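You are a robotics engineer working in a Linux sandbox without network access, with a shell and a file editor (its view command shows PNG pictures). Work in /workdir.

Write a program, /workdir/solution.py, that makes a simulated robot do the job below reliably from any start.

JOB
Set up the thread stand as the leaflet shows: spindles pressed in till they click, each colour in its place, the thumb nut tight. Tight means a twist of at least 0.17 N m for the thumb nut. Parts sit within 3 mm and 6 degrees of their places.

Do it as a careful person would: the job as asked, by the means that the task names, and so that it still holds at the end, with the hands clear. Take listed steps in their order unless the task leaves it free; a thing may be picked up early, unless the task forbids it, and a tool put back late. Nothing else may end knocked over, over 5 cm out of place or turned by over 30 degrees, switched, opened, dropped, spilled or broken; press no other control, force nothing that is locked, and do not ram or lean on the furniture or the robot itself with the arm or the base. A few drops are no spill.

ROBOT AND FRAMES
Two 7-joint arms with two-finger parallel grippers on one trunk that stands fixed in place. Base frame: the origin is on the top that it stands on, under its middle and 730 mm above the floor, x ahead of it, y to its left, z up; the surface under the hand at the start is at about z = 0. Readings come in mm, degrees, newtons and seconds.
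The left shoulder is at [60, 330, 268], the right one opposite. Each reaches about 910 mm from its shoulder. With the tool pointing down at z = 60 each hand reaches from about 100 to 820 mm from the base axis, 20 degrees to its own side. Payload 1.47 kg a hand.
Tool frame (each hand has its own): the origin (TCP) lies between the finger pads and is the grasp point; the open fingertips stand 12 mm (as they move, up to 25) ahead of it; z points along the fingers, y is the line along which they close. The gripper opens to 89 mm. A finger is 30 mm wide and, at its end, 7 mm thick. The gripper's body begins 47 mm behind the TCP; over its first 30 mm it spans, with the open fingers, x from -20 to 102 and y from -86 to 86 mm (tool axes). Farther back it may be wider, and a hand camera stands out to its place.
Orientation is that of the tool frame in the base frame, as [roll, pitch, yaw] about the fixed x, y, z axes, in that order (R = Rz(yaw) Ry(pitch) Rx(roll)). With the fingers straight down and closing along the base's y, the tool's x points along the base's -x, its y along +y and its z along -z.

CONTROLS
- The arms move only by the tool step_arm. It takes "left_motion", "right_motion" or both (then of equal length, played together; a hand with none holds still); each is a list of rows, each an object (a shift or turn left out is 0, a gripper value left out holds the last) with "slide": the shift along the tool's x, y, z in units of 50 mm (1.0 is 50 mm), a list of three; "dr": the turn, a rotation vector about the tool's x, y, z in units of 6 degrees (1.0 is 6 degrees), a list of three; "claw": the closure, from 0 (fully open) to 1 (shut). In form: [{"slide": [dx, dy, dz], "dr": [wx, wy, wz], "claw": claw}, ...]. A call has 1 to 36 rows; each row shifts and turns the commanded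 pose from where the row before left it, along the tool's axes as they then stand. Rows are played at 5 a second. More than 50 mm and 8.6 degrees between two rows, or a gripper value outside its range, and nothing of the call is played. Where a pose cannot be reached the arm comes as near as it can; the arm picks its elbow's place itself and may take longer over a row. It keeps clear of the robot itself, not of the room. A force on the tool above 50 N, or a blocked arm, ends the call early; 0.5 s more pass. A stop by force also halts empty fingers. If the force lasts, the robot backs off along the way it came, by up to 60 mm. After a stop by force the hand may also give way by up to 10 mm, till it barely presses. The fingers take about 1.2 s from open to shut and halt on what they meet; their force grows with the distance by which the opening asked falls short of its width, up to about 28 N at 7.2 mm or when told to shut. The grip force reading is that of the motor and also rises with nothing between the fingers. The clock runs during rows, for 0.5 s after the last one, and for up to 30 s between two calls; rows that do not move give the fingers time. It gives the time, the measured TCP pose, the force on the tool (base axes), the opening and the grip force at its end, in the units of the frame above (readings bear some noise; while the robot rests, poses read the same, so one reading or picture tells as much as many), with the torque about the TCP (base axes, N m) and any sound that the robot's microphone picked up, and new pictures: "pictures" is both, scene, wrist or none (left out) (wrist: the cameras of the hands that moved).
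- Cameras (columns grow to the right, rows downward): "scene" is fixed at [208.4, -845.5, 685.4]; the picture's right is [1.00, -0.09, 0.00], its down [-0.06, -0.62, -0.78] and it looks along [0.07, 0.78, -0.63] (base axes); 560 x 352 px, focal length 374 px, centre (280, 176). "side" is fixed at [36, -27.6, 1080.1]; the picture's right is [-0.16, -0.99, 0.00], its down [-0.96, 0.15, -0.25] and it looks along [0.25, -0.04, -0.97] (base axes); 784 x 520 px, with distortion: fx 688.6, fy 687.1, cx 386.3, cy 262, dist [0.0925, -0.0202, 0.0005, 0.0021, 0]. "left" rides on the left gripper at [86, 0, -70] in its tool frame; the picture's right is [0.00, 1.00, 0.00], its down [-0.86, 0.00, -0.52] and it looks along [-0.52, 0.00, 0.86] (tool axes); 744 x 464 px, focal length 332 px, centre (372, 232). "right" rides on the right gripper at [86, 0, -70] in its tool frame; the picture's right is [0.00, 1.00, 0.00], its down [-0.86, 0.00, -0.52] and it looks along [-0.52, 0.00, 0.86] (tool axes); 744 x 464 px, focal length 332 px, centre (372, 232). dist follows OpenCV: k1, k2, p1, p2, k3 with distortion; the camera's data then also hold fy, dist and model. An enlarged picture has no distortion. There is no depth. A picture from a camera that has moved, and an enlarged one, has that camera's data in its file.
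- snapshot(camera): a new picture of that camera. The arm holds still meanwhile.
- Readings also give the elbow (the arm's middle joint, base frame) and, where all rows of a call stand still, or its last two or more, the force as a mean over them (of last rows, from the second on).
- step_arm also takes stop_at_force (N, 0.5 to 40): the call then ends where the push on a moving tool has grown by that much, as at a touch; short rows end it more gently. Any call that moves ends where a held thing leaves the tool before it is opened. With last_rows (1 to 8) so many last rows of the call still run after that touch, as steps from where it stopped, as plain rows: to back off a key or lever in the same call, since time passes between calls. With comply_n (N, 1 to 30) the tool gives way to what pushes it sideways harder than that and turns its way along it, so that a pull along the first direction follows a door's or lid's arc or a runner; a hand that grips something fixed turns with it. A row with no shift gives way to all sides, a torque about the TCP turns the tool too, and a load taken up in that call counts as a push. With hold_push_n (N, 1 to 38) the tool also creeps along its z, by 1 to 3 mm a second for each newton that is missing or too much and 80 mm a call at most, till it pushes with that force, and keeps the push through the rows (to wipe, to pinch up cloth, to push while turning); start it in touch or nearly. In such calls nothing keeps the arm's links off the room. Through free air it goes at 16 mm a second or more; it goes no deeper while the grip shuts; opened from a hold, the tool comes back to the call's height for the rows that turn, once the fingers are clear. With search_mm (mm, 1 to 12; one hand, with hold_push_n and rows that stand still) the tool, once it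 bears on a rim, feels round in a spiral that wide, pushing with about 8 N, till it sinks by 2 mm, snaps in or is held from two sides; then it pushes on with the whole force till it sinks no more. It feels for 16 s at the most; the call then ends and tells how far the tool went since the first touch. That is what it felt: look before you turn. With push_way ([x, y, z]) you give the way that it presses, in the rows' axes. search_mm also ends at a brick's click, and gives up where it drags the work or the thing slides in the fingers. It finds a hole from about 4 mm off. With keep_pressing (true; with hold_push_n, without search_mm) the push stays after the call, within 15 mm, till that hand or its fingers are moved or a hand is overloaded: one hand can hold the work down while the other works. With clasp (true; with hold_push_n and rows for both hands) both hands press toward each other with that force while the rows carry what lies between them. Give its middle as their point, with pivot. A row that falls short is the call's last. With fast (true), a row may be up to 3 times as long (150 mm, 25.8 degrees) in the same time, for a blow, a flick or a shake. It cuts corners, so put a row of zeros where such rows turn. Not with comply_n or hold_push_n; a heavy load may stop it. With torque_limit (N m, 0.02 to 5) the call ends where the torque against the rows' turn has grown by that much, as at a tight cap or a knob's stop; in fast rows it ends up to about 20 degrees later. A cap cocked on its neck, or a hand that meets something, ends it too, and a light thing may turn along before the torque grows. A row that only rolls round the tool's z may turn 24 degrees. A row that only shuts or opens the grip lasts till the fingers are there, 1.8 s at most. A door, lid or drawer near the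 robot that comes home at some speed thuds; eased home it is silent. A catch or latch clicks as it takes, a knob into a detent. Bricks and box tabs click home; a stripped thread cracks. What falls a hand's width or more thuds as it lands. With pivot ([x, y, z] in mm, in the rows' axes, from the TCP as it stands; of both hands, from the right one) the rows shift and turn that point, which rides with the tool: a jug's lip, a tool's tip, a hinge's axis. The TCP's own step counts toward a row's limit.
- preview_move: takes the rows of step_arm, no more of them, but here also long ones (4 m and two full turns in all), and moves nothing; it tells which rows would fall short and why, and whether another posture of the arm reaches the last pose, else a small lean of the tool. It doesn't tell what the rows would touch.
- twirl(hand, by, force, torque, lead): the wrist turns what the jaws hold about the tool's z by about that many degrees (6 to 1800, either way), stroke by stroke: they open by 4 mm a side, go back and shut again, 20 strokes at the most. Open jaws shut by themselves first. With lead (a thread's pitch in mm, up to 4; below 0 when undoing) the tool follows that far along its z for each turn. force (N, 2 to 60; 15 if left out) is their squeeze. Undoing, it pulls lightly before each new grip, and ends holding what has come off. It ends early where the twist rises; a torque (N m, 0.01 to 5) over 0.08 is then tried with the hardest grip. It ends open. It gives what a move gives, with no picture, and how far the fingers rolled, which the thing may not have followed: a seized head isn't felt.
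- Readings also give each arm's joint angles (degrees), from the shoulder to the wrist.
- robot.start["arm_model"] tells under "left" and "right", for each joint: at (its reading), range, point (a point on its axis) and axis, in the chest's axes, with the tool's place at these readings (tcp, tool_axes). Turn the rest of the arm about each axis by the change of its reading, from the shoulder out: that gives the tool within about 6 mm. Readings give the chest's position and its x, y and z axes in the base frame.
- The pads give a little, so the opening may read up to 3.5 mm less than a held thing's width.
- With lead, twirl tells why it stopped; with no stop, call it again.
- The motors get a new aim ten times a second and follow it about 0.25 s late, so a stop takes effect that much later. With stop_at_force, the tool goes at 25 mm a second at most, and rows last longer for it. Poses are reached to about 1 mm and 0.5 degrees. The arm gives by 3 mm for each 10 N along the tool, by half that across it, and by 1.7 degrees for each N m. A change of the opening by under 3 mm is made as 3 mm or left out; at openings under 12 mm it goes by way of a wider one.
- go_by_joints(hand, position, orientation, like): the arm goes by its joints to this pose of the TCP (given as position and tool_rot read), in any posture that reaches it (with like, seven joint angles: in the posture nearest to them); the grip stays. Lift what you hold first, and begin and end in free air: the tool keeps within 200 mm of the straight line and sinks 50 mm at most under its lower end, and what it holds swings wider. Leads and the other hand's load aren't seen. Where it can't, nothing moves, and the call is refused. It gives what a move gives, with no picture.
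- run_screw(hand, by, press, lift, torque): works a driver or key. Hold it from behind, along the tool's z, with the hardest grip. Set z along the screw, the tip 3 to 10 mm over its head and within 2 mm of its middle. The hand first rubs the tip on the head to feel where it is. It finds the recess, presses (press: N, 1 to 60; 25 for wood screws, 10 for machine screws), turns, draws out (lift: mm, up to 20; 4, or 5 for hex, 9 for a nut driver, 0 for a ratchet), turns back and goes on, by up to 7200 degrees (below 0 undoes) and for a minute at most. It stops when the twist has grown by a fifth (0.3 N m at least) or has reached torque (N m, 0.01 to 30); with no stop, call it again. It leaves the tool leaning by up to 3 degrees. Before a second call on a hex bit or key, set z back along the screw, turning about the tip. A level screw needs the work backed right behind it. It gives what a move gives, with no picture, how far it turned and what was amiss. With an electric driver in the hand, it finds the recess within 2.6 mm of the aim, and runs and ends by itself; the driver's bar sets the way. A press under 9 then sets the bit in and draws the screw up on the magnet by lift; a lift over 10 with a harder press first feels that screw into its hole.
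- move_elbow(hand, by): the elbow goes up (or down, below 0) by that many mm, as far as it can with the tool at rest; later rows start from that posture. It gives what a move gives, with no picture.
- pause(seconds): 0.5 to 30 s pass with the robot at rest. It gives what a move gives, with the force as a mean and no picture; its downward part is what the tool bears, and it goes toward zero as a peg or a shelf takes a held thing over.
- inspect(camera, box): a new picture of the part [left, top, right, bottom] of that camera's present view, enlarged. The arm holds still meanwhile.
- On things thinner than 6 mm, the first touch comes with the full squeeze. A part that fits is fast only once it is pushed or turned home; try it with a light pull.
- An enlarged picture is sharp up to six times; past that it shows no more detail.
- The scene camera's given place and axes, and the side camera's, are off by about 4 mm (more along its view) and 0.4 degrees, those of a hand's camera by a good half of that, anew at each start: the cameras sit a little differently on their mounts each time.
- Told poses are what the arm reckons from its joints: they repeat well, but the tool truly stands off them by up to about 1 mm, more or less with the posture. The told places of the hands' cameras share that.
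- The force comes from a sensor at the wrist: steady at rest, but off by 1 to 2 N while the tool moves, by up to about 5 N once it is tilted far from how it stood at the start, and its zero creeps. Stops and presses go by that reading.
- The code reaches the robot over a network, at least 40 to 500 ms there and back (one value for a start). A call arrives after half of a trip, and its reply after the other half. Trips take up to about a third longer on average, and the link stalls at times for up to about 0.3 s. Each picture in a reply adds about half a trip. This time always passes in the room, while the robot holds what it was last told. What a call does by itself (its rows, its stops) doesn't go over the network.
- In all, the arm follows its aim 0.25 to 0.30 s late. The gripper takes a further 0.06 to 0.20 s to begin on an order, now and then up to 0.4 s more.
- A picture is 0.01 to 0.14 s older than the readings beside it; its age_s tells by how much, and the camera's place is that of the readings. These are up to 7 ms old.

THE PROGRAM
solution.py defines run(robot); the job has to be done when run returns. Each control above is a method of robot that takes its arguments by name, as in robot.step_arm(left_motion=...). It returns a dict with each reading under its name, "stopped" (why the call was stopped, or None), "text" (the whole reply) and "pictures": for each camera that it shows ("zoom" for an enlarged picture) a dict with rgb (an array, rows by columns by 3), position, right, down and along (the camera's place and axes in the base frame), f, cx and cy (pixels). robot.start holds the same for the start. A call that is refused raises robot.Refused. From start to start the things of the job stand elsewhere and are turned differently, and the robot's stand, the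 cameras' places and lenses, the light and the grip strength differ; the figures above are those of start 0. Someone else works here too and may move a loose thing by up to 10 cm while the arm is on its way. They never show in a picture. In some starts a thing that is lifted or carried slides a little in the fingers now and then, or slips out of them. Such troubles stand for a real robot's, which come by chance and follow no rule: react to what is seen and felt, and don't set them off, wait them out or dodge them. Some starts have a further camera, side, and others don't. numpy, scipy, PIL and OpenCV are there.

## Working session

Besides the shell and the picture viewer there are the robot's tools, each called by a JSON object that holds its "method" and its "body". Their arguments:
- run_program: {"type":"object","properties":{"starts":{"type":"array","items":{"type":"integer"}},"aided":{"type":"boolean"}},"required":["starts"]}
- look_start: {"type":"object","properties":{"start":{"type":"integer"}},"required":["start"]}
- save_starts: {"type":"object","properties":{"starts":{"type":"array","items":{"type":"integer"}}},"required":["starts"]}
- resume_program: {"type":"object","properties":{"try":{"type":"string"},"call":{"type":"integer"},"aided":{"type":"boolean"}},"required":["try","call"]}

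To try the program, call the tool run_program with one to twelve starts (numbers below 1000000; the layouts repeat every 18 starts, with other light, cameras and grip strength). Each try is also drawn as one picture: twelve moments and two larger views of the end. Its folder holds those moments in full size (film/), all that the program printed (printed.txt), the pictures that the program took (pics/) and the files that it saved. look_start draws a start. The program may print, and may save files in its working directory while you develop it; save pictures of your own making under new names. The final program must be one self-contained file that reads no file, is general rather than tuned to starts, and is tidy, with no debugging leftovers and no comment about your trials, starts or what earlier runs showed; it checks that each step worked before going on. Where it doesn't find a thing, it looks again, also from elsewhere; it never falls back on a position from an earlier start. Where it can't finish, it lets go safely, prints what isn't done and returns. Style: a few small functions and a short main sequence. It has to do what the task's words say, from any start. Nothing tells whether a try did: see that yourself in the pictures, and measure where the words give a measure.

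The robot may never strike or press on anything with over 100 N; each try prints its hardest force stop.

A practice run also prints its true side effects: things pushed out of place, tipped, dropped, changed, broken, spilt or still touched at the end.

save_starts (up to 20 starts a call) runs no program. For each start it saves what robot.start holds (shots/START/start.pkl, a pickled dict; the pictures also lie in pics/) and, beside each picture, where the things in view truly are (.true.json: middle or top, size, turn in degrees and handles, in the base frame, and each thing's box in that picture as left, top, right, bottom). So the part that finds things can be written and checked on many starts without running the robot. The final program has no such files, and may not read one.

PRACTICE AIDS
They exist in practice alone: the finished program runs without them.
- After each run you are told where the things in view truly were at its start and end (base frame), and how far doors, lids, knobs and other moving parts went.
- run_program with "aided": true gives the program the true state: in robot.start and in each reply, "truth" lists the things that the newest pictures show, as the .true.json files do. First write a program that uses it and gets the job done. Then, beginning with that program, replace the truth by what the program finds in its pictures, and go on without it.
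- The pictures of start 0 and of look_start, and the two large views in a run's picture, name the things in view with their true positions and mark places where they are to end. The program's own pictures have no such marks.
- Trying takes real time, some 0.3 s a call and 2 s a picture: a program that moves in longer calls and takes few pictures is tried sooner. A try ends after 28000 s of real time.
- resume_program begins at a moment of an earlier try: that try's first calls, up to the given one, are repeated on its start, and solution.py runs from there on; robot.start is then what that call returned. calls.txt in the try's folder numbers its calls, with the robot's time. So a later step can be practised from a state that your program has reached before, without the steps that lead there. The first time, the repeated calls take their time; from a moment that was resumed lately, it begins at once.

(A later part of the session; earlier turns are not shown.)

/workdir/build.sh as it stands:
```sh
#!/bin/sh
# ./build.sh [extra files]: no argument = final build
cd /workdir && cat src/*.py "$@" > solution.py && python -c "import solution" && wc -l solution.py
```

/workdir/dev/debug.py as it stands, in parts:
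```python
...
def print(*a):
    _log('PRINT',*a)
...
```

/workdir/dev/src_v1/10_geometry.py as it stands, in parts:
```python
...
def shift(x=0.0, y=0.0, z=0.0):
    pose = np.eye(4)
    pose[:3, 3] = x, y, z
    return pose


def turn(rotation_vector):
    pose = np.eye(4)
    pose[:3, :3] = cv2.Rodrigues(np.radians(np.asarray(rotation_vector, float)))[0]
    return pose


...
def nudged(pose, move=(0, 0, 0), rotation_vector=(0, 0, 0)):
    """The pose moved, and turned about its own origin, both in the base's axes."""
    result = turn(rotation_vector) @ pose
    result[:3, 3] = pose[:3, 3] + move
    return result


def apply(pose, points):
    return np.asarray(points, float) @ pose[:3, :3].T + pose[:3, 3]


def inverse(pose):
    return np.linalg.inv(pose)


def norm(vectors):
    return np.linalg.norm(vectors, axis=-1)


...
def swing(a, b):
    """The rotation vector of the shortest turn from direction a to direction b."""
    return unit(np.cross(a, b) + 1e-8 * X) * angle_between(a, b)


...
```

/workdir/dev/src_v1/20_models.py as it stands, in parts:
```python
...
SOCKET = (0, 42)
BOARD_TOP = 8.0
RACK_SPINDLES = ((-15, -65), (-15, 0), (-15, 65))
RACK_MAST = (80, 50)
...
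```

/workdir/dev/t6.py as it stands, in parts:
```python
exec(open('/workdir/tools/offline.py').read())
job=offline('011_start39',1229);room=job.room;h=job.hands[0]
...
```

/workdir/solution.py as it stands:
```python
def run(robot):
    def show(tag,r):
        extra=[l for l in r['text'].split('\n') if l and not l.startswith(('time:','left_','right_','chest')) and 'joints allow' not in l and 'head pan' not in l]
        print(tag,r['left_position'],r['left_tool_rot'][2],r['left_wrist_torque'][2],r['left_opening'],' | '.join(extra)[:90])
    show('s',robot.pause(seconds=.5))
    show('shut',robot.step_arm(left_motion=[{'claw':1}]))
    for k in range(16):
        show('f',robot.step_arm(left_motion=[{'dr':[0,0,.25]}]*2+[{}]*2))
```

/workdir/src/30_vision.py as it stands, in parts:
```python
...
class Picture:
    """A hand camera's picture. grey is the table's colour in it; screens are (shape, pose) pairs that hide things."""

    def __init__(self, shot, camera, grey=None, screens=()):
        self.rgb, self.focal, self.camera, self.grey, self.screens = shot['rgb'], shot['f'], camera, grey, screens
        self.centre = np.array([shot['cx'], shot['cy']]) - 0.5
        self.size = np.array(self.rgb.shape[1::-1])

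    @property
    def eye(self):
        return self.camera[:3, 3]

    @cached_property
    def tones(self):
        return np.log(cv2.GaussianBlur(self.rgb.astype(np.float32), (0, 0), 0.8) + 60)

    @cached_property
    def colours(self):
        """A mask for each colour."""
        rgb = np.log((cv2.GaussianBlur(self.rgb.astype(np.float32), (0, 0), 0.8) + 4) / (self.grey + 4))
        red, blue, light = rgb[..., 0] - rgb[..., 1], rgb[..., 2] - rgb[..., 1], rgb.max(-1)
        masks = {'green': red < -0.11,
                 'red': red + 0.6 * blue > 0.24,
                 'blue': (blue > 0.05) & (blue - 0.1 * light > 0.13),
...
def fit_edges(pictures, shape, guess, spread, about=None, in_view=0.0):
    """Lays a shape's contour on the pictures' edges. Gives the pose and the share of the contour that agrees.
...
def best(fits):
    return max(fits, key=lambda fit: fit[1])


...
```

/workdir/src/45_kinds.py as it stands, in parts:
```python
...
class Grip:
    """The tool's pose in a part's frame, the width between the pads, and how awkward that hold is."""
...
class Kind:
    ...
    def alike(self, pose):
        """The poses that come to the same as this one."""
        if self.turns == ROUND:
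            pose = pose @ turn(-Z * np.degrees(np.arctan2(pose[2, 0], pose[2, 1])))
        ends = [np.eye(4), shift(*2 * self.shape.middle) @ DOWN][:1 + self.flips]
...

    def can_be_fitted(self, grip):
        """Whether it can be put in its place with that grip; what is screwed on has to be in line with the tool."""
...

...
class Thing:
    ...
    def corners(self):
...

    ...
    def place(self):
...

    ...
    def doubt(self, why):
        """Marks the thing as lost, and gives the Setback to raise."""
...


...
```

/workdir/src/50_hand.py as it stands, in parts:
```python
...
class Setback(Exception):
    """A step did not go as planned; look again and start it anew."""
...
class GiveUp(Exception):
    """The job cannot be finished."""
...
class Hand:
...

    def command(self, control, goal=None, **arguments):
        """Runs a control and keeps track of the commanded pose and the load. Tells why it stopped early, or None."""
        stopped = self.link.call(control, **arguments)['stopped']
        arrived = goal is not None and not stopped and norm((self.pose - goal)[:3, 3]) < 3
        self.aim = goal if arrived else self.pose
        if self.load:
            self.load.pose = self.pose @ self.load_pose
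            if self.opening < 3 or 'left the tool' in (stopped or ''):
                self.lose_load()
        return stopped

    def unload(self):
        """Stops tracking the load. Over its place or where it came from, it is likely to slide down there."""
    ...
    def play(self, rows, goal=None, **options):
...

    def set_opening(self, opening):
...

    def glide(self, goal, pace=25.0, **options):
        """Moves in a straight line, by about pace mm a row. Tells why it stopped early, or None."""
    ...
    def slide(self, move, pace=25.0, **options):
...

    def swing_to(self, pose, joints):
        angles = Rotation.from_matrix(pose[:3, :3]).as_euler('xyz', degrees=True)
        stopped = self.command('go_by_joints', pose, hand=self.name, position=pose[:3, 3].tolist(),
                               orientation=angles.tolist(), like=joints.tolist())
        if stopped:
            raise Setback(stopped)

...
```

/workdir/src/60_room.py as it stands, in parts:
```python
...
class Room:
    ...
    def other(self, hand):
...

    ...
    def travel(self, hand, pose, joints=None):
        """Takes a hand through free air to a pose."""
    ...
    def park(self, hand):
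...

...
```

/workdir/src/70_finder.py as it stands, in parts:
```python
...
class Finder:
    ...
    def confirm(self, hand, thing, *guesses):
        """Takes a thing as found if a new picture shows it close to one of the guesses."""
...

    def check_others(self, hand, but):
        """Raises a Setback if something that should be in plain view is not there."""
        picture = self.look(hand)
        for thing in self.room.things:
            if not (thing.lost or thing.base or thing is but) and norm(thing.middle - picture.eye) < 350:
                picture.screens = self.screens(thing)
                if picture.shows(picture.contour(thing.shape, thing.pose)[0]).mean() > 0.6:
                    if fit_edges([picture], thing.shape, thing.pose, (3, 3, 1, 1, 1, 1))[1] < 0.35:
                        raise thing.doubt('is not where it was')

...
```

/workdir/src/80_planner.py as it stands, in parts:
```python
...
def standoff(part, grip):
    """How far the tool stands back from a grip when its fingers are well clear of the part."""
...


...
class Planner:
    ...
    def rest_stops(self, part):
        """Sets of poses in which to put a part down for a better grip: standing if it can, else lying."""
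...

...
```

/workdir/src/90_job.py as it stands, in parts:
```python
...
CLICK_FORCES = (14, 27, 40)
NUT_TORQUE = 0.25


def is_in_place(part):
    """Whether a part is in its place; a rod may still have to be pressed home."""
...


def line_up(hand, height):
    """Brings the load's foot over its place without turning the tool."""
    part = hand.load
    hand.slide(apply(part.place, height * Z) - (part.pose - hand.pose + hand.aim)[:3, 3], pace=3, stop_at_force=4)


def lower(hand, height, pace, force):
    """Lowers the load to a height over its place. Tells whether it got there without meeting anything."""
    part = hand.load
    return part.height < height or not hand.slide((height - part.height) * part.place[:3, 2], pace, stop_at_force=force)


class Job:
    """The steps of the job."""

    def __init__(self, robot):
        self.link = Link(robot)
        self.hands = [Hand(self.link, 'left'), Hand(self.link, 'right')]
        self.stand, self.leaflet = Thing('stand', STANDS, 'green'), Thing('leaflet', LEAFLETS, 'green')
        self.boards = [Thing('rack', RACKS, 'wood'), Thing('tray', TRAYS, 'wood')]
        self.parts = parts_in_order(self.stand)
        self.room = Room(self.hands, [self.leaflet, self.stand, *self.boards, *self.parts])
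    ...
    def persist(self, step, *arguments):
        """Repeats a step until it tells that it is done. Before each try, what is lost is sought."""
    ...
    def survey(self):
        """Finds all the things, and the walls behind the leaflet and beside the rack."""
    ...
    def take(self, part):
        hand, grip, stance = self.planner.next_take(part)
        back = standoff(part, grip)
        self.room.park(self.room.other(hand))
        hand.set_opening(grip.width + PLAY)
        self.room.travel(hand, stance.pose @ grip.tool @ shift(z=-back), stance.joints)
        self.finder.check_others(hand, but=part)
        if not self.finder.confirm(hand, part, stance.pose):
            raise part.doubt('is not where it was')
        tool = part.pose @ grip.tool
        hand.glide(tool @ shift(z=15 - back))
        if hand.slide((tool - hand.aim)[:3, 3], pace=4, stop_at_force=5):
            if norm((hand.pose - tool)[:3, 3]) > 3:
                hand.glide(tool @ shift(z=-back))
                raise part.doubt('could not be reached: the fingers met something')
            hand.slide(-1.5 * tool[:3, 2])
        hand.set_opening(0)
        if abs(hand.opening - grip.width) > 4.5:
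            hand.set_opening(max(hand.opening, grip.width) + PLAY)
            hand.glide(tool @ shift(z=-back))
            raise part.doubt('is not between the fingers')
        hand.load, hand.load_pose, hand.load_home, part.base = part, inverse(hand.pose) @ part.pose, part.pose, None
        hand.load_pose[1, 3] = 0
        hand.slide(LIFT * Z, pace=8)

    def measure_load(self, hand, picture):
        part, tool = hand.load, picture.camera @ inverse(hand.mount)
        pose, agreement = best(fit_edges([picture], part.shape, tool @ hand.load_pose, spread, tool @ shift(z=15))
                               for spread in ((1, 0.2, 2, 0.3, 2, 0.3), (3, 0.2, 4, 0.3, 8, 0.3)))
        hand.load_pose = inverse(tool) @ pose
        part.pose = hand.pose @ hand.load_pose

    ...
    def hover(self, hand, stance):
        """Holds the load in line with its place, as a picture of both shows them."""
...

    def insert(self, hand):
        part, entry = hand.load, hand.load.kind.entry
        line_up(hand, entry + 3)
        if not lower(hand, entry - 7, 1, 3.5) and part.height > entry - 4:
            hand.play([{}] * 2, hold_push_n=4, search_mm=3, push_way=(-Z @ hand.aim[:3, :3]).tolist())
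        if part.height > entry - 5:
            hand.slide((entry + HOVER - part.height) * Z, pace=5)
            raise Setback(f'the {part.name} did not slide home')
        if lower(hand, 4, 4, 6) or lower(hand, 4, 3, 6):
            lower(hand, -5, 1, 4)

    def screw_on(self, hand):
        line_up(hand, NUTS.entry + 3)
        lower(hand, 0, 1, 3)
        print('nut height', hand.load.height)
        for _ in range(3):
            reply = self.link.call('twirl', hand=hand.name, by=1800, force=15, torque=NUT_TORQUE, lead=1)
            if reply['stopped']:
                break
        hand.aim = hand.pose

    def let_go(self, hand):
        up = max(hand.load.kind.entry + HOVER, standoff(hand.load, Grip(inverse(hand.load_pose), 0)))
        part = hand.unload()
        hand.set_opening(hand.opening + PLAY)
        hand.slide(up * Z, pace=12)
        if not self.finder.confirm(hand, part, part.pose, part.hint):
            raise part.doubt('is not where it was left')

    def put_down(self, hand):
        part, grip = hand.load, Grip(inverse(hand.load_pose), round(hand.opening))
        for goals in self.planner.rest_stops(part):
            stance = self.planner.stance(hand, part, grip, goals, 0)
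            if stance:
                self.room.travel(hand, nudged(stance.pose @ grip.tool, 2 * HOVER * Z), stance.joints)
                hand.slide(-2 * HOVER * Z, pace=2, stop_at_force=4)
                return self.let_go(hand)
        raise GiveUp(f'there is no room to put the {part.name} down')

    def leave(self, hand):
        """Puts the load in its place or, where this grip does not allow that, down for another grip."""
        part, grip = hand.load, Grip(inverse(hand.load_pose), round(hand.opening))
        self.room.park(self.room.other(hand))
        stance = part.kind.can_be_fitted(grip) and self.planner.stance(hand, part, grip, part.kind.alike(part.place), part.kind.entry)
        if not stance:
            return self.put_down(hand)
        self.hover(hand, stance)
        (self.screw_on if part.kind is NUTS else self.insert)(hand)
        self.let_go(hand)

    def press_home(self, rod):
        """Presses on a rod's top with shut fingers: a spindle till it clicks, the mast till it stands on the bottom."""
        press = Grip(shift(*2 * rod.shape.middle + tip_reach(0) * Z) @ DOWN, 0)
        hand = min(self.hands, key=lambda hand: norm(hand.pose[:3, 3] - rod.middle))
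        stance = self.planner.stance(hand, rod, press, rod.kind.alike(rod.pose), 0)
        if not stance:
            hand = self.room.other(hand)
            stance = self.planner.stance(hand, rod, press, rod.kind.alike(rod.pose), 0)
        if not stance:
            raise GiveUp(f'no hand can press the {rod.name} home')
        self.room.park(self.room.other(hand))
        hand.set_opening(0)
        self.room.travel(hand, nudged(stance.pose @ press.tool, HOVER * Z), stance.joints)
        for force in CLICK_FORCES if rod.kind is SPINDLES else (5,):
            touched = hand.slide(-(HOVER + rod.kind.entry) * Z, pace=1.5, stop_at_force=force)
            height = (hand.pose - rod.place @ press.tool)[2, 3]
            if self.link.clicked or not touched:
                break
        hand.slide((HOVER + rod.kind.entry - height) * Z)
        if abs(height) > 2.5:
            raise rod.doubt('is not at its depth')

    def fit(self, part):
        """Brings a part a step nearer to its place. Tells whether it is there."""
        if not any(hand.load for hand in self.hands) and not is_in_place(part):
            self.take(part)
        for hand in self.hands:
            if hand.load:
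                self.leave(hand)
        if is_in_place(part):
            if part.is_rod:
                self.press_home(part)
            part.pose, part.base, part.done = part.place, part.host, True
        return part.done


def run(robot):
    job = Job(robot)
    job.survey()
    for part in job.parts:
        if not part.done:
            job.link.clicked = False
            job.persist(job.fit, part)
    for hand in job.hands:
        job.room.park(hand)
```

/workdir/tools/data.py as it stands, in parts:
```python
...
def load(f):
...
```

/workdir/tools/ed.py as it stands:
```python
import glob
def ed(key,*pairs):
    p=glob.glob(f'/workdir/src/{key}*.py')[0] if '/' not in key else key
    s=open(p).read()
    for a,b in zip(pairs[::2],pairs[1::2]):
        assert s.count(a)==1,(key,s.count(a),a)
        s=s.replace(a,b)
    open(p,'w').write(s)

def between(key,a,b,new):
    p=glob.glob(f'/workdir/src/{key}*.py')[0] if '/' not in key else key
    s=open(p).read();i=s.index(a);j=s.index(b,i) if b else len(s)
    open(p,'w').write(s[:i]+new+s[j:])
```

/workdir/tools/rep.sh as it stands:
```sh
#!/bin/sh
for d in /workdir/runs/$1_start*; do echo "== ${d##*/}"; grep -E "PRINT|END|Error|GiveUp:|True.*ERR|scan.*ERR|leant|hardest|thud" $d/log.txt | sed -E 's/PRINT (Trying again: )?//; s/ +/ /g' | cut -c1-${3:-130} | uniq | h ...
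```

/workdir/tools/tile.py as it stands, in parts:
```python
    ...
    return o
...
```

```bash
cd /workdir && for s in 26 39 38; do echo == $s; grep -E "measure_load|shifted" runs/013_start$s/log.txt | sed -E 's/ +/ /g; s/fit [0-9]+ measure_load//; s/\[[^]]*\] t[0-9.]+ y-?[0-9]+//; s/ [0-9.]+s$//' | paste - - | cut -c1-200 | sed -E 's/moved//g; s/turned//g' | head -20; done
```

```text
== 26
 200.9  BOBBIN ag 0.65   [-0. -0.4 -0.3]  [ 0.2 -0.5 0. ]	 200.9  BOBBIN ag 0.69   [-0.9 -1.1 -0.9]  [ 0.1 -0.3 0. ]
 232.0  BOBBIN ag 0.66   [ 0.4 -0.7 -0.4]  [-0.3 -0.1 -0.1]	 232.0  BOBBIN ag 0.71   [ 0.2 -2.2 -2.2]  [-1.2 0. -0.1]
 271.3  SPINDLE ag 0.47   [0.3 0.6 0.1]  [ 0.5 -0.1 0. ]	 271.3  SPINDLE ag 0.56   [-0.7 2.7 -2.5]  [-0.7 -0.6 -0. ]
 271.3 PRINT Trying again: the left spindle has shifted in the fingers.	 276.2  SPINDLE ag 0.73   [ 0.1 0.2 -0.2]  [-0.2 -0. -0. ]
 276.2  SPINDLE ag 0.74   [-0.1 0.4 -0.5]  [-0.3 -0.1 -0. ]	 314.7  SPINDLE ag 0.60   [0.1 0.9 0.1]  [ 0.2 -0.1 0. ]
 314.7  SPINDLE ag 0.56   [-0.9 2.2 -1.8]  [-0.5 -0.7 -0. ]	 352.3  SPINDLE ag 0.43   [0.1 0.6 1.1]  [ 0.2 -0.4 0. ]
 352.3  SPINDLE ag 0.43   [-0.6 1.5 -0.9]  [-0.1 -0.5 0. ]	 392.2  HOLDER ag 0.22   [-0. 0.3 -0.2]  [-0. -0. -0.]
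 392.2  HOLDER ag 0.25   [-0.4 1. -1. ]  [-0.1 -0.1 -0. ]	 440.5  HOLDER ag 0.23   [-0.1 0.3 0.1]  [0.1 0.1 0. ]
 440.5  HOLDER ag 0.24   [-0.5 0.8 -0.6]  [-0.1 -0.1 0. ]	 476.6  HOLDER ag 0.33   [-0.1 0.5 -0.2]  [0.1 0.1 0. ]
 476.6  HOLDER ag 0.31   [-0.6 0.8 -0.7]  [0.1 0.1 0. ]	 523.4  CONE ag 0.83   [ 0.2 -0.8 -0.4]  [-0.2 -0.1 -0. ]
 523.4  CONE ag 0.83   [ 0.2 -0.8 -0.5]  [-0.2 -0.1 -0. ]	 557.8  CONE ag 0.83   [ 0.1 -0.9 -0.3]  [-0.1 0. 0. ]
 557.8  CONE ag 0.83   [ 0.1 -0.9 -0.4]  [-0.1 0. 0. ]	 595.0  CONE ag 0.86   [ 0. -1.1 -0.6]  [-0.2 -0. 0. ]
 595.0  CONE ag 0.86   [ 0. -1.1 -0.6]  [-0.2 -0. 0. ]	 636.7  MAST ag 0.61   [ 0.5 0.5 -0.3]  [ 0.2 -0.1 0.1]
 636.7  MAST ag 0.60   [ 0.5 1.1 -0.8]  [-0.1 -0.1 0.1]	 680.6  BAR ag 0.77   [-0.9 -0.7 -0.7]  [-0.1 2. 0.1]
 680.6  BAR ag 0.80   [-1. -0.7 -0.8]  [-0.2 2.4 0.1]	 716.1  NUT ag 0.51   [-0.1 0.6 -0.4]  [0.3 0.2 0. ]
 716.1  NUT ag 0.52   [-1. 1.4 -1.7]  [0.4 0.3 0. ]	
== 39
 187.6  BOBBIN ag 0.90   [-0. 0.3 0.3]  [ 0.7 -0.2 0. ]	 187.6  BOBBIN ag 0.87   [-0. 0.3 0.3]  [ 0.8 -0.2 0. ]
 224.1  BOBBIN ag 0.91   [-0.3 -0.4 -0.4]  [ 0.7 -0.4 -0. ]	 224.1  BOBBIN ag 0.90   [-0.8 -1. -0.5]  [ 2.5 -2.1 0. ]
 267.5  SPINDLE ag 0.76   [0. 0.3 0.5]  [ 0. 0.1 -0. ]	 267.5  SPINDLE ag 0.72   [-0.2 0.8 -0. ]  [-0.3 -0.1 -0. ]
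 311.2  SPINDLE ag 0.81   [0.1 0.2 0.7]  [-0. 0.1 0. ]	 311.2  SPINDLE ag 0.80   [0. 0.3 0.7]  [-0. 0. 0.]
 390.6  SPINDLE ag 0.80   [-0.3 0.3 0.6]  [-0. -0. 0.]	 390.6  SPINDLE ag 0.80   [-1.2 0.5 -0.5]  [-0.2 -0.5 0. ]
 462.4  HOLDER ag 0.96   [ 0.2 -0.1 0.6]  [-0. 0.1 -0. ]	 462.4  HOLDER ag 0.96   [ 0.1 -0. 0.6]  [ 0. 0.2 -0. ]
 508.6  HOLDER ag 0.97   [0.3 0.1 0.3]  [0.3 0.1 0. ]	 508.6  HOLDER ag 0.97   [0.3 0.1 0.3]  [0.3 0.1 0. ]
 556.1  HOLDER ag 0.98   [0.1 0.2 0.5]  [ 0.1 0.3 -0. ]	 556.1  HOLDER ag 0.98   [0.1 0.2 0.5]  [ 0.1 0.3 -0. ]
 601.8  CONE ag 0.86   [-0.1 -0.1 -0. ]  [-0.2 -0.1 0. ]	 601.8  CONE ag 0.86   [-0.1 -0.1 -0. ]  [-0.2 -0.1 0. ]
 642.8  CONE ag 0.87   [ 0.1 -0. 0.1]  [-0.2 -0.1 0. ]	 642.8  CONE ag 0.87   [ 0.1 -0. 0.1]  [-0.2 -0.1 0. ]
 683.4  CONE ag 0.88   [-0. -0.1 0.1]  [-0.2 -0.1 0. ]	 683.4  CONE ag 0.88   [-0. -0.1 0.1]  [-0.2 -0.1 0. ]
 728.3  MAST ag 0.75   [-0.5 0.9 0.6]  [0.1 0.2 0. ]	 728.3  MAST ag 0.77   [ 1.1 -1.1 -1.6]  [-3.2 -2.5 0. ]
 728.3 PRINT Trying again: the mast has shifted in the fingers.	 732.9  MAST ag 0.88   [-2.2 2.9 1.3]  [2.8 2.3 0. ]
 732.9  MAST ag 0.87   [-1.8 2.3 0.9]  [2.2 1.7 0. ]	 787.5  BAR ag 0.78   [-0.4 -0.3 -0.3]  [-0.3 0.4 0.2]
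 787.5  BAR ag 0.79   [-0.4 -0.3 -0.3]  [-0.3 0.4 0.1]	 828.5  NUT ag 0.91   [0. 0.2 0.2]  [0.5 0.4 0. ]
 828.5  NUT ag 0.90   [0. 0.2 0.3]  [0.8 0.5 0. ]	
== 38
 190.3  BOBBIN ag 0.91   [-0. -0.5 -0. ]  [ 1.2 -0.5 0. ]	 190.3  BOBBIN ag 0.81   [-0.3 -1.2 -1.3]  [ 0.9 -0.3 0. ]
 306.6  BOBBIN ag 0.83   [ 0.1 -0.3 0.2]  [ 1.3 -0.5 0.1]	 306.6  BOBBIN ag 0.83   [-0.1 -0.8 -0.3]  [ 1.3 -0.5 0.1]
 341.6  SPINDLE ag 0.82   [-0.2 0.6 0.8]  [ 0.1 -0.2 0. ]	 341.6  SPINDLE ag 0.83   [-0.7 1.4 -0.2]  [-0.4 -0.4 0. ]
 384.7  SPINDLE ag 0.80   [0.2 0.4 1.2]  [-0.2 -0.2 -0. ]	 384.7  SPINDLE ag 0.80   [-0. 0.9 0.7]  [-0.4 -0.3 0. ]
 426.8  SPINDLE ag 0.48   [ 0.3 0.1 -0.2]  [-0.3 -0.4 0. ]	 426.8  SPINDLE ag 0.61   [ 1.1 -2.9 -12.8]  [0.4 0. 0. ]
 426.8 PRINT Trying again: the right spindle has shifted in the fingers.	 431.1  SPINDLE ag 0.72   [-0.5 1.3 -1. ]  [0.6 0.2 0. ]
 431.1  SPINDLE ag 0.81   [-1.1 2.8 -3.1]  [-0.1 0. 0. ]	 431.1 PRINT Trying again: the right spindle has shifted in the fingers.
 435.3  SPINDLE ag 0.86   [-0.1 0.3 -0.5]  [-0.2 0. 0. ]	 435.3  SPINDLE ag 0.88   [-0.2 0.7 -1.1]  [-0.4 -0. 0. ]
 481.2  HOLDER ag 0.98   [ 0.1 0.6 -0.5]  [-0. -0. 0.]	 481.2  HOLDER ag 0.97   [ 0.1 0.6 -0.6]  [-0.1 -0. 0. ]
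 523.9  HOLDER ag 0.97   [ 0.1 0.8 -0.4]  [0.3 0.1 0. ]	 523.9  HOLDER ag 0.97   [ 0.1 0.9 -0.5]  [0.3 0.1 0. ]
 746.0  HOLDER ag 0.96   [ 0. 0.9 -0.2]  [0.4 0.1 0. ]	 746.0  HOLDER ag 0.96   [ 0. 1. -0.3]  [0.4 0.1 0. ]
 811.9  CONE ag 0.84   [-0.9 -0.7 -0.1]  [-0.1 0.1 -0. ]	 811.9  CONE ag 0.84   [-0.9 -0.8 -0.2]  [-0. 0. -0.]
 862.1  CONE ag 0.75   [-1. -2.8 -2. ]  [ 0.6 -0.1 -0. ]	 862.1  CONE ag 0.74   [-1.1 -2.9 -2.1]  [ 1.1 -0.3 -0. ]
 899.6  CONE ag 0.85   [ 0. -0.7 -0.1]  [-0.3 0.1 0. ]	 899.6  CONE ag 0.85   [ 0. -0.7 -0.1]  [-0.3 0.1 0. ]
 945.0  MAST ag 0.88   [0.3 0.4 0.7]  [ 0.3 -0.2 0. ]	 945.0  MAST ag 0.87   [0.3 0.5 0.7]  [ 0.3 -0.2 0. ]
 996.5  BAR ag 0.82   [-0.8 -0.1 -1.3]  [-0.1 -0.6 0.2]	 996.5  BAR ag 0.82   [-0.8 -0.1 -1.3]  [-0.1 -0.7 0.2]
1034.2  NUT ag 0.93   [0.1 0.4 0.2]  [ 0.4 0.1 -0. ]	1034.2  NUT ag 0.95   [0.1 0.6 0. ]  [ 0.6 0.1 -0. ]
1220.7  NUT ag 0.85   [-0.5 -0.9 -1.8]  [-0.4 0.3 -0. ]	1220.7  NUT ag 0.91   [-1.3 -1.9 -3.3]  [-0.6 0.4 -0. ]
```

```bash
cd /workdir && grep -E "measure_load (HOLDER|SPINDLE|BOBBIN)" runs/013_start26/log.txt | awk '{print $3,$5}' | tr '\n' ' '; cd runs/013_start26; H=$(grep -E "measure_load HOLDER" log.txt | head -1 | awk '{printf "%03d",$3}'); S=$(grep -E "measure_load SPINDLE" log.txt | head -1 | awk '{printf "%03d",$3}'); B=$(grep -E "measure_load BOBBIN" log.txt | sed -n 3p | awk '{printf "%03d",$3}'); N=$(grep -E "measure_load NUT" log.txt | head -1 | awk '{printf "%03d",$3}'); python ../../tools/tile.py /tmp/t.png 2 1 f${H}_HOLDER_0.jpg f${S}_SPINDLE_0.jpg f${B}_BOBBIN_0.jpg f${N}_NUT_0.jpg
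```

```text
71 BOBBIN 72 BOBBIN 77 BOBBIN 78 BOBBIN 83 SPINDLE 84 SPINDLE 86 SPINDLE 87 SPINDLE 92 SPINDLE 93 SPINDLE 98 SPINDLE 99 SPINDLE 104 HOLDER 105 HOLDER 110 HOLDER 111 HOLDER 116 HOLDER 117 HOLDER 
```

View /tmp/t.png

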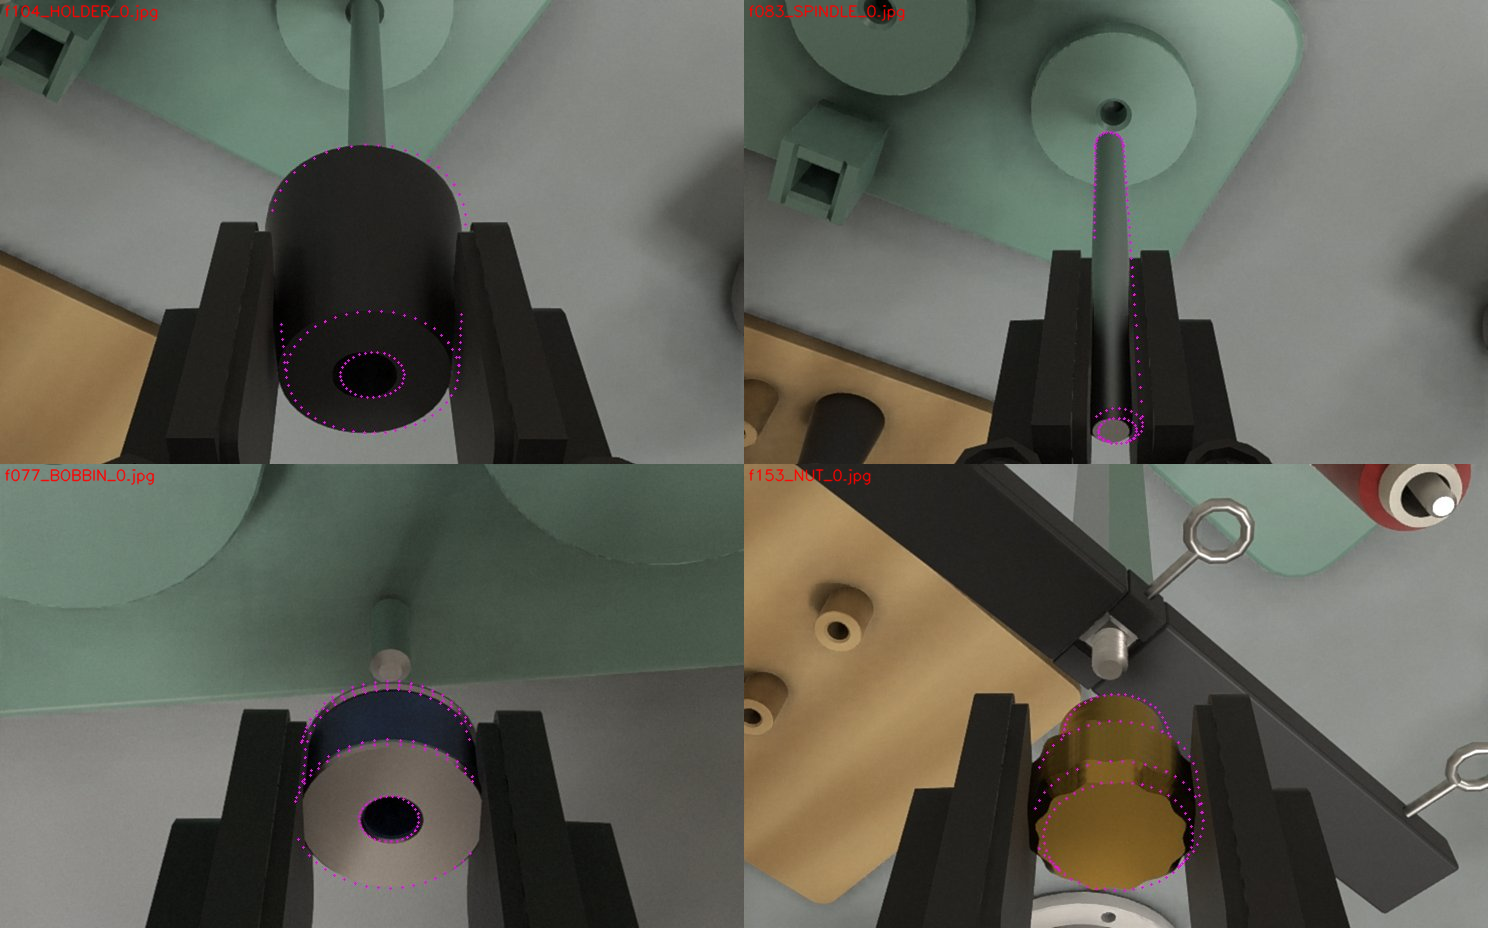

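```bash
cd /workdir && cp -r src dev/src_v2 && python - <<'EOF'
import sys;sys.path.insert(0,'/workdir/tools')
from ed import *
ed('45',"""    @property
    def is_rod(self):""","""    @property
    def righted(self):
        \"\"\"Its pose once it has rocked upright about its lowest point.\"\"\"
        pivot = shift(*self.corners[self.corners[:, 2].argmin()])
        return pivot @ turn(swing(self.pose[:3, 2], Z)) @ inverse(pivot) @ self.pose

    @property
    def is_rod(self):""")
ed('50',"""    def swing_to(self, pose, joints):""","""    def feel_to(self, pose):
        \"\"\"Moves gently to a pose's position. Tells whether it came near enough.\"\"\"
        for _ in range(2):
            if not self.slide((pose - self.aim)[:3, 3], pace=4, stop_at_force=5):
                return True
            if norm((self.pose - pose)[:3, 3]) < 3:
                self.slide(-1.5 * pose[:3, 2])
                return True
        return False

    def twirl(self, by, **options):
        \"\"\"Turns the load on a thread. Gives how far the fingers rolled and why they stopped early, or None.\"\"\"
        stopped = self.command('twirl', hand=self.name, by=by, lead=np.sign(by) * THREAD_PITCH, **options)
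        return self.link.readings['fingers rolled'], stopped

    def swing_to(self, pose, joints):""")
ed('20',"BOARD_TOP = 8.0\n","THREAD_PITCH, THREAD_LENGTH = 1.0, 6.0\nBOARD_TOP = 8.0\n")
ed('70',"(3, 3, 1, 1, 1, 1))[1] < 0.35","(3, 3, 1, 1, 1, 1))[1] < 0.25")
ed('90',"NUT_TORQUE = 0.25\n","NUT_TORQUE = 0.23\nIN_HAND = ((1, 0.8, 1.5, 0.5, 1, 0.3), (3, 0.8, 4, 0.5, 8, 0.3), (3, 0.8, 12, 0.5, 8, 0.3))\n",
"""        if hand.slide((tool - hand.aim)[:3, 3], pace=4, stop_at_force=5):
            if norm((hand.pose - tool)[:3, 3]) > 3:
                hand.glide(tool @ shift(z=-back))
                raise part.doubt('could not be reached: the fingers met something')
            hand.slide(-1.5 * tool[:3, 2])
""","""        if not hand.feel_to(tool):
            hand.glide(tool @ shift(z=-back))
            raise part.doubt('could not be reached: the fingers met something')
""",
"""        hand.load_pose[1, 3] = 0
""","""        hand.load_pose[1, 3], self.link.clicked = 0, False
""",
"""        pose, agreement = best(fit_edges([picture], part.shape, tool @ hand.load_pose, spread, tool @ shift(z=15))
                               for spread in ((1, 0.2, 2, 0.3, 2, 0.3), (3, 0.2, 4, 0.3, 8, 0.3)))
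""","""        fits = [fit_edges([picture], part.shape, tool @ hand.load_pose, spread, tool @ shift(z=15)) for spread in IN_HAND]
        pose, _ = best((pose, agreement - 0.07 * rank) for rank, (pose, agreement) in enumerate(fits))
""",
"""        if lower(hand, 4, 4, 6) or lower(hand, 4, 3, 6):
            lower(hand, -5, 1, 4)
""","""        if lower(hand, 12, 4, 6) or lower(hand, 12, 3, 6):
            lower(hand, -5, 1, 4)
""")
between('90',"    def screw_on(self, hand):","    def leave(self, hand):",'''    def screw_on(self, hand):
        """Sets the nut on its stud and turns it until it is tight. One that binds early is undone and started anew."""
        nut, turned = hand.load, 0
        find_mouth(hand, NUTS.entry - 2)
        start = hand.pose
        for _ in range(8):
            rolled, stopped = hand.twirl(1800, torque=NUT_TORQUE)
            turned += rolled
            sunk = min(turned / 360 * THREAD_PITCH, THREAD_LENGTH)
            if 'the torque asked for' in (stopped or ''):
                if sunk > THREAD_LENGTH / 2:
                    hand.load_pose, nut.done = inverse(hand.pose) @ nut.place, True
                    return
                turned += hand.twirl(-max(turned, 10))[0]
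            hand.slide((start - hand.aim)[:3, 3] - sunk * Z, pace=2, stop_at_force=4)
        raise GiveUp('the thumb nut does not get tight')

    def let_go(self, hand, height):
        """Opens the fingers, lifts them clear of the part and of its host, and looks whether the part has stayed."""
        up = max(height + HOVER, standoff(hand.load, hand.grip))
        hand.set_opening(hand.opening + PLAY)
        part = hand.unload()
        hand.slide(up * Z, pace=12)
        if not self.finder.confirm(hand, part, part.pose, part.hint):
            raise part.doubt('is not where it was left')

    def put_down(self, hand):
        """Leaves the load on a free spot."""
        part = hand.load
        for goals in self.planner.rest_stops(part):
            stance = self.planner.stance(hand, part, hand.grip, goals, 0)
            if stance:
                self.room.travel(hand, nudged(stance.pose @ hand.grip.tool, 2 * HOVER * Z), stance.joints)
                hand.slide(-2 * HOVER * Z, pace=2, stop_at_force=4)
                hand.load_home = part.righted
                return self.let_go(hand, 0)
        raise GiveUp(f'there is no room to put the {part.name} down')

''')
EOF
python - <<'EOF'
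import pickle
D=pickle.load(open('/workdir/runs/013_start38/states.pkl','rb'))
print([ (s['tag'],s['time']) for s in D['states']][-4:]); print(D['states'][-1]['readings'].keys())
EOF
grep -n "left the tool" runs/*/log.txt | cut -c1-260 | head -8
```

```text
[('take', 1012.3), ('leave', 1029.1), ('take', 1202.0), ('leave', 1218.4)]
dict_keys(['stopped', 'text', 'time', 'left_position', 'left_tool_rot', 'left_force', 'left_wrist_torque', 'left_opening', 'left_grip_force', 'left_joint angles', 'left_elbow', 'right_position', 'right_tool_rot', 'right_force', 'right_wrist_torque', 'right_opening', 'right_grip_force', 'right_joint angles', 'right_elbow', "right joints allow a turn about the tool's z of", 'chest position', 'chest axes'])
runs/007_start0/log.txt:123: 240.4    go_by_joints left 0  [324.  -44.8 170.4] F [-1.7 -1.3 -0.8] T [0.11, -0.15, -0.02] o 0.00 [ 60.  12.   0. 116.  -0.  52.  -7.] heard: thud | stopped (left hand): the held thing left the tool; the commanded pose is now the 
runs/007_start0/log.txt:124: 240.4 PRINT stopped (left hand): the held thing left the tool; the commanded pose is now the measured one
runs/007_start0/log.txt:260: 461.5    step_arm right 7  [ 305.5 -446.6  116.1] F [-0.5 -0.8  0. ] T [0.13, -0.06, 0.0] o 0.00  stopped in row 5 (right hand): the held thing left the tool; the commanded pose is now the measured one
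runs/007_start0/log.txt:317: 558.3    go_by_joints left 0  [385.6  86.6 245.9] F [-0.1  1.   0.1] T [-0.09, -0.06, 0.05] o 0.00 [ 57.  -3.   0. 118.  -0.  64. -26.] stopped (left hand): the held thing left the tool; the commanded pose is now the measured one
runs/007_start0/log.txt:318: 558.3 PRINT stopped (left hand): the held thing left the tool; the commanded pose is now the measured one
runs/013_start38/log.txt:158: 239.5    go_by_joints right 0  [212.3 -46.2 126.4] F [-0.3  0.3  0. ] T [-0.03, -0.02, -0.02] o 0.00 [  8. -46.  55. 162.  61.  51. 112.] stopped (right hand): the held thing left the tool
runs/013_start38/log.txt:383: 569.0    go_by_joints left 0  [216.7 -30.8 171.3] F [ 1.5 -1.1 -0.1] T [0.19, 0.2, 0.03] o 0.00 [ 73.   6.   0. 116.   3.  72.  11.] heard: thud | stopped (left hand): the held thing left the tool
```

```bash
cd /workdir && python - <<'EOF'
import sys;sys.path.insert(0,'/workdir/tools')
from ed import *
ed('50',"""    def command(self, control""","""    @property
    def grip(self):
        return Grip(inverse(self.load_pose), round(self.opening))

    def command(self, control""")
between('90',"def line_up(hand, height):","def lower(hand","")
ed('90',"""class Job:
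""",'''def find_mouth(hand, depth):
    """Feels the load's way onto or into its host, to that depth at least."""
    part, entry = hand.load, hand.load.kind.entry
    hand.slide(apply(part.place, (entry + 3) * Z) - (part.pose - hand.pose + hand.aim)[:3, 3], pace=3, stop_at_force=4)
    if not lower(hand, entry - 7, 1, 3.5) and part.height > entry - depth:
        hand.play([{}] * 2, hold_push_n=4, search_mm=3, push_way=(-Z @ hand.aim[:3, :3]).tolist())
    if part.height > entry - depth:
        hand.slide((entry + HOVER - part.height) * Z, pace=5)
        raise Setback(f'the {part.name} did not slide home')


def insert(hand):
    find_mouth(hand, 4.5)
    if lower(hand, 12, 4, 6) or lower(hand, 12, 3, 6):
        lower(hand, -5, 1, 4)


def screw_on(hand):
    """Sets the nut on its stud and turns it; if it binds early, it is started anew. Tells whether it got tight."""
    find_mouth(hand, 2)
    start, turned = hand.pose, 0
    for _ in range(8):
        rolled, stopped = hand.twirl(1800, torque=NUT_TORQUE)
        turned += rolled
        sunk = min(turned / 360 * THREAD_PITCH, THREAD_LENGTH)
        if 'rose to the torque' in (stopped or ''):
            if sunk > THREAD_LENGTH / 2:
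                return True
            hand.twirl(-max(turned, 10))
            turned = sunk = 0
        hand.slide((start - hand.aim)[:3, 3] - sunk * Z, pace=2, stop_at_force=4)
    return False


class Job:
''')
between('90',"    def insert(self, hand):","    def let_go(self","")
between('90',"    def leave(self, hand):","    def press_home",'''    def leave(self, hand):
        """Puts the load in its place or, where this grip does not allow that, down for another grip."""
        part, kind, grip = hand.load, hand.load.kind, hand.grip
        self.room.park(self.room.other(hand))
        stance = kind.can_be_fitted(grip) and self.planner.stance(hand, part, grip, kind.alike(part.place), kind.entry)
        if not stance:
            return self.put_down(hand)
        self.hover(hand, stance)
        if kind is NUTS:
            part.done = screw_on(hand)
            hand.load_pose = inverse(hand.pose) @ part.place
        else:
            insert(hand)
        self.let_go(hand, kind.entry)
        if kind is NUTS and not part.done:
            raise GiveUp(f'the {part.name} does not get tight')

''')
between('90',"    def fit(self, part):",None,'''    def fit(self, part):
        """Brings a part a step nearer to its place. Tells whether it is there."""
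        if not (part.done or any(hand.load for hand in self.hands) or is_in_place(part)):
            self.take(part)
        for hand in self.hands:
            if hand.load:
                self.leave(hand)
        if is_in_place(part):
            if part.is_rod:
                self.press_home(part)
            part.pose, part.base, part.done = part.place, part.host, True
        return part.done

    def withdraw(self):
        """Puts down what is still held and takes the hands clear."""
        for hand in self.hands * 2:
            with suppress(Setback, GiveUp):
                if hand.load:
                    self.put_down(hand)
                self.room.park(hand)


def run(robot):
    job = Job(robot)
    try:
        job.survey()
        for part in job.parts:
            job.persist(job.fit, part)
        print('The thread stand is set up.')
    except (Setback, GiveUp) as reason:
        print(f'Giving up: {reason}. Not fitted: {", ".join(part.name for part in job.parts if not part.done)}.')
    job.withdraw()
''')
ed('50',"lead=np.sign(by) * THREAD_PITCH","lead=float(np.sign(by)) * THREAD_PITCH")
EOF
./build.sh dev/debug.py
```

```text
1716 solution.py
```

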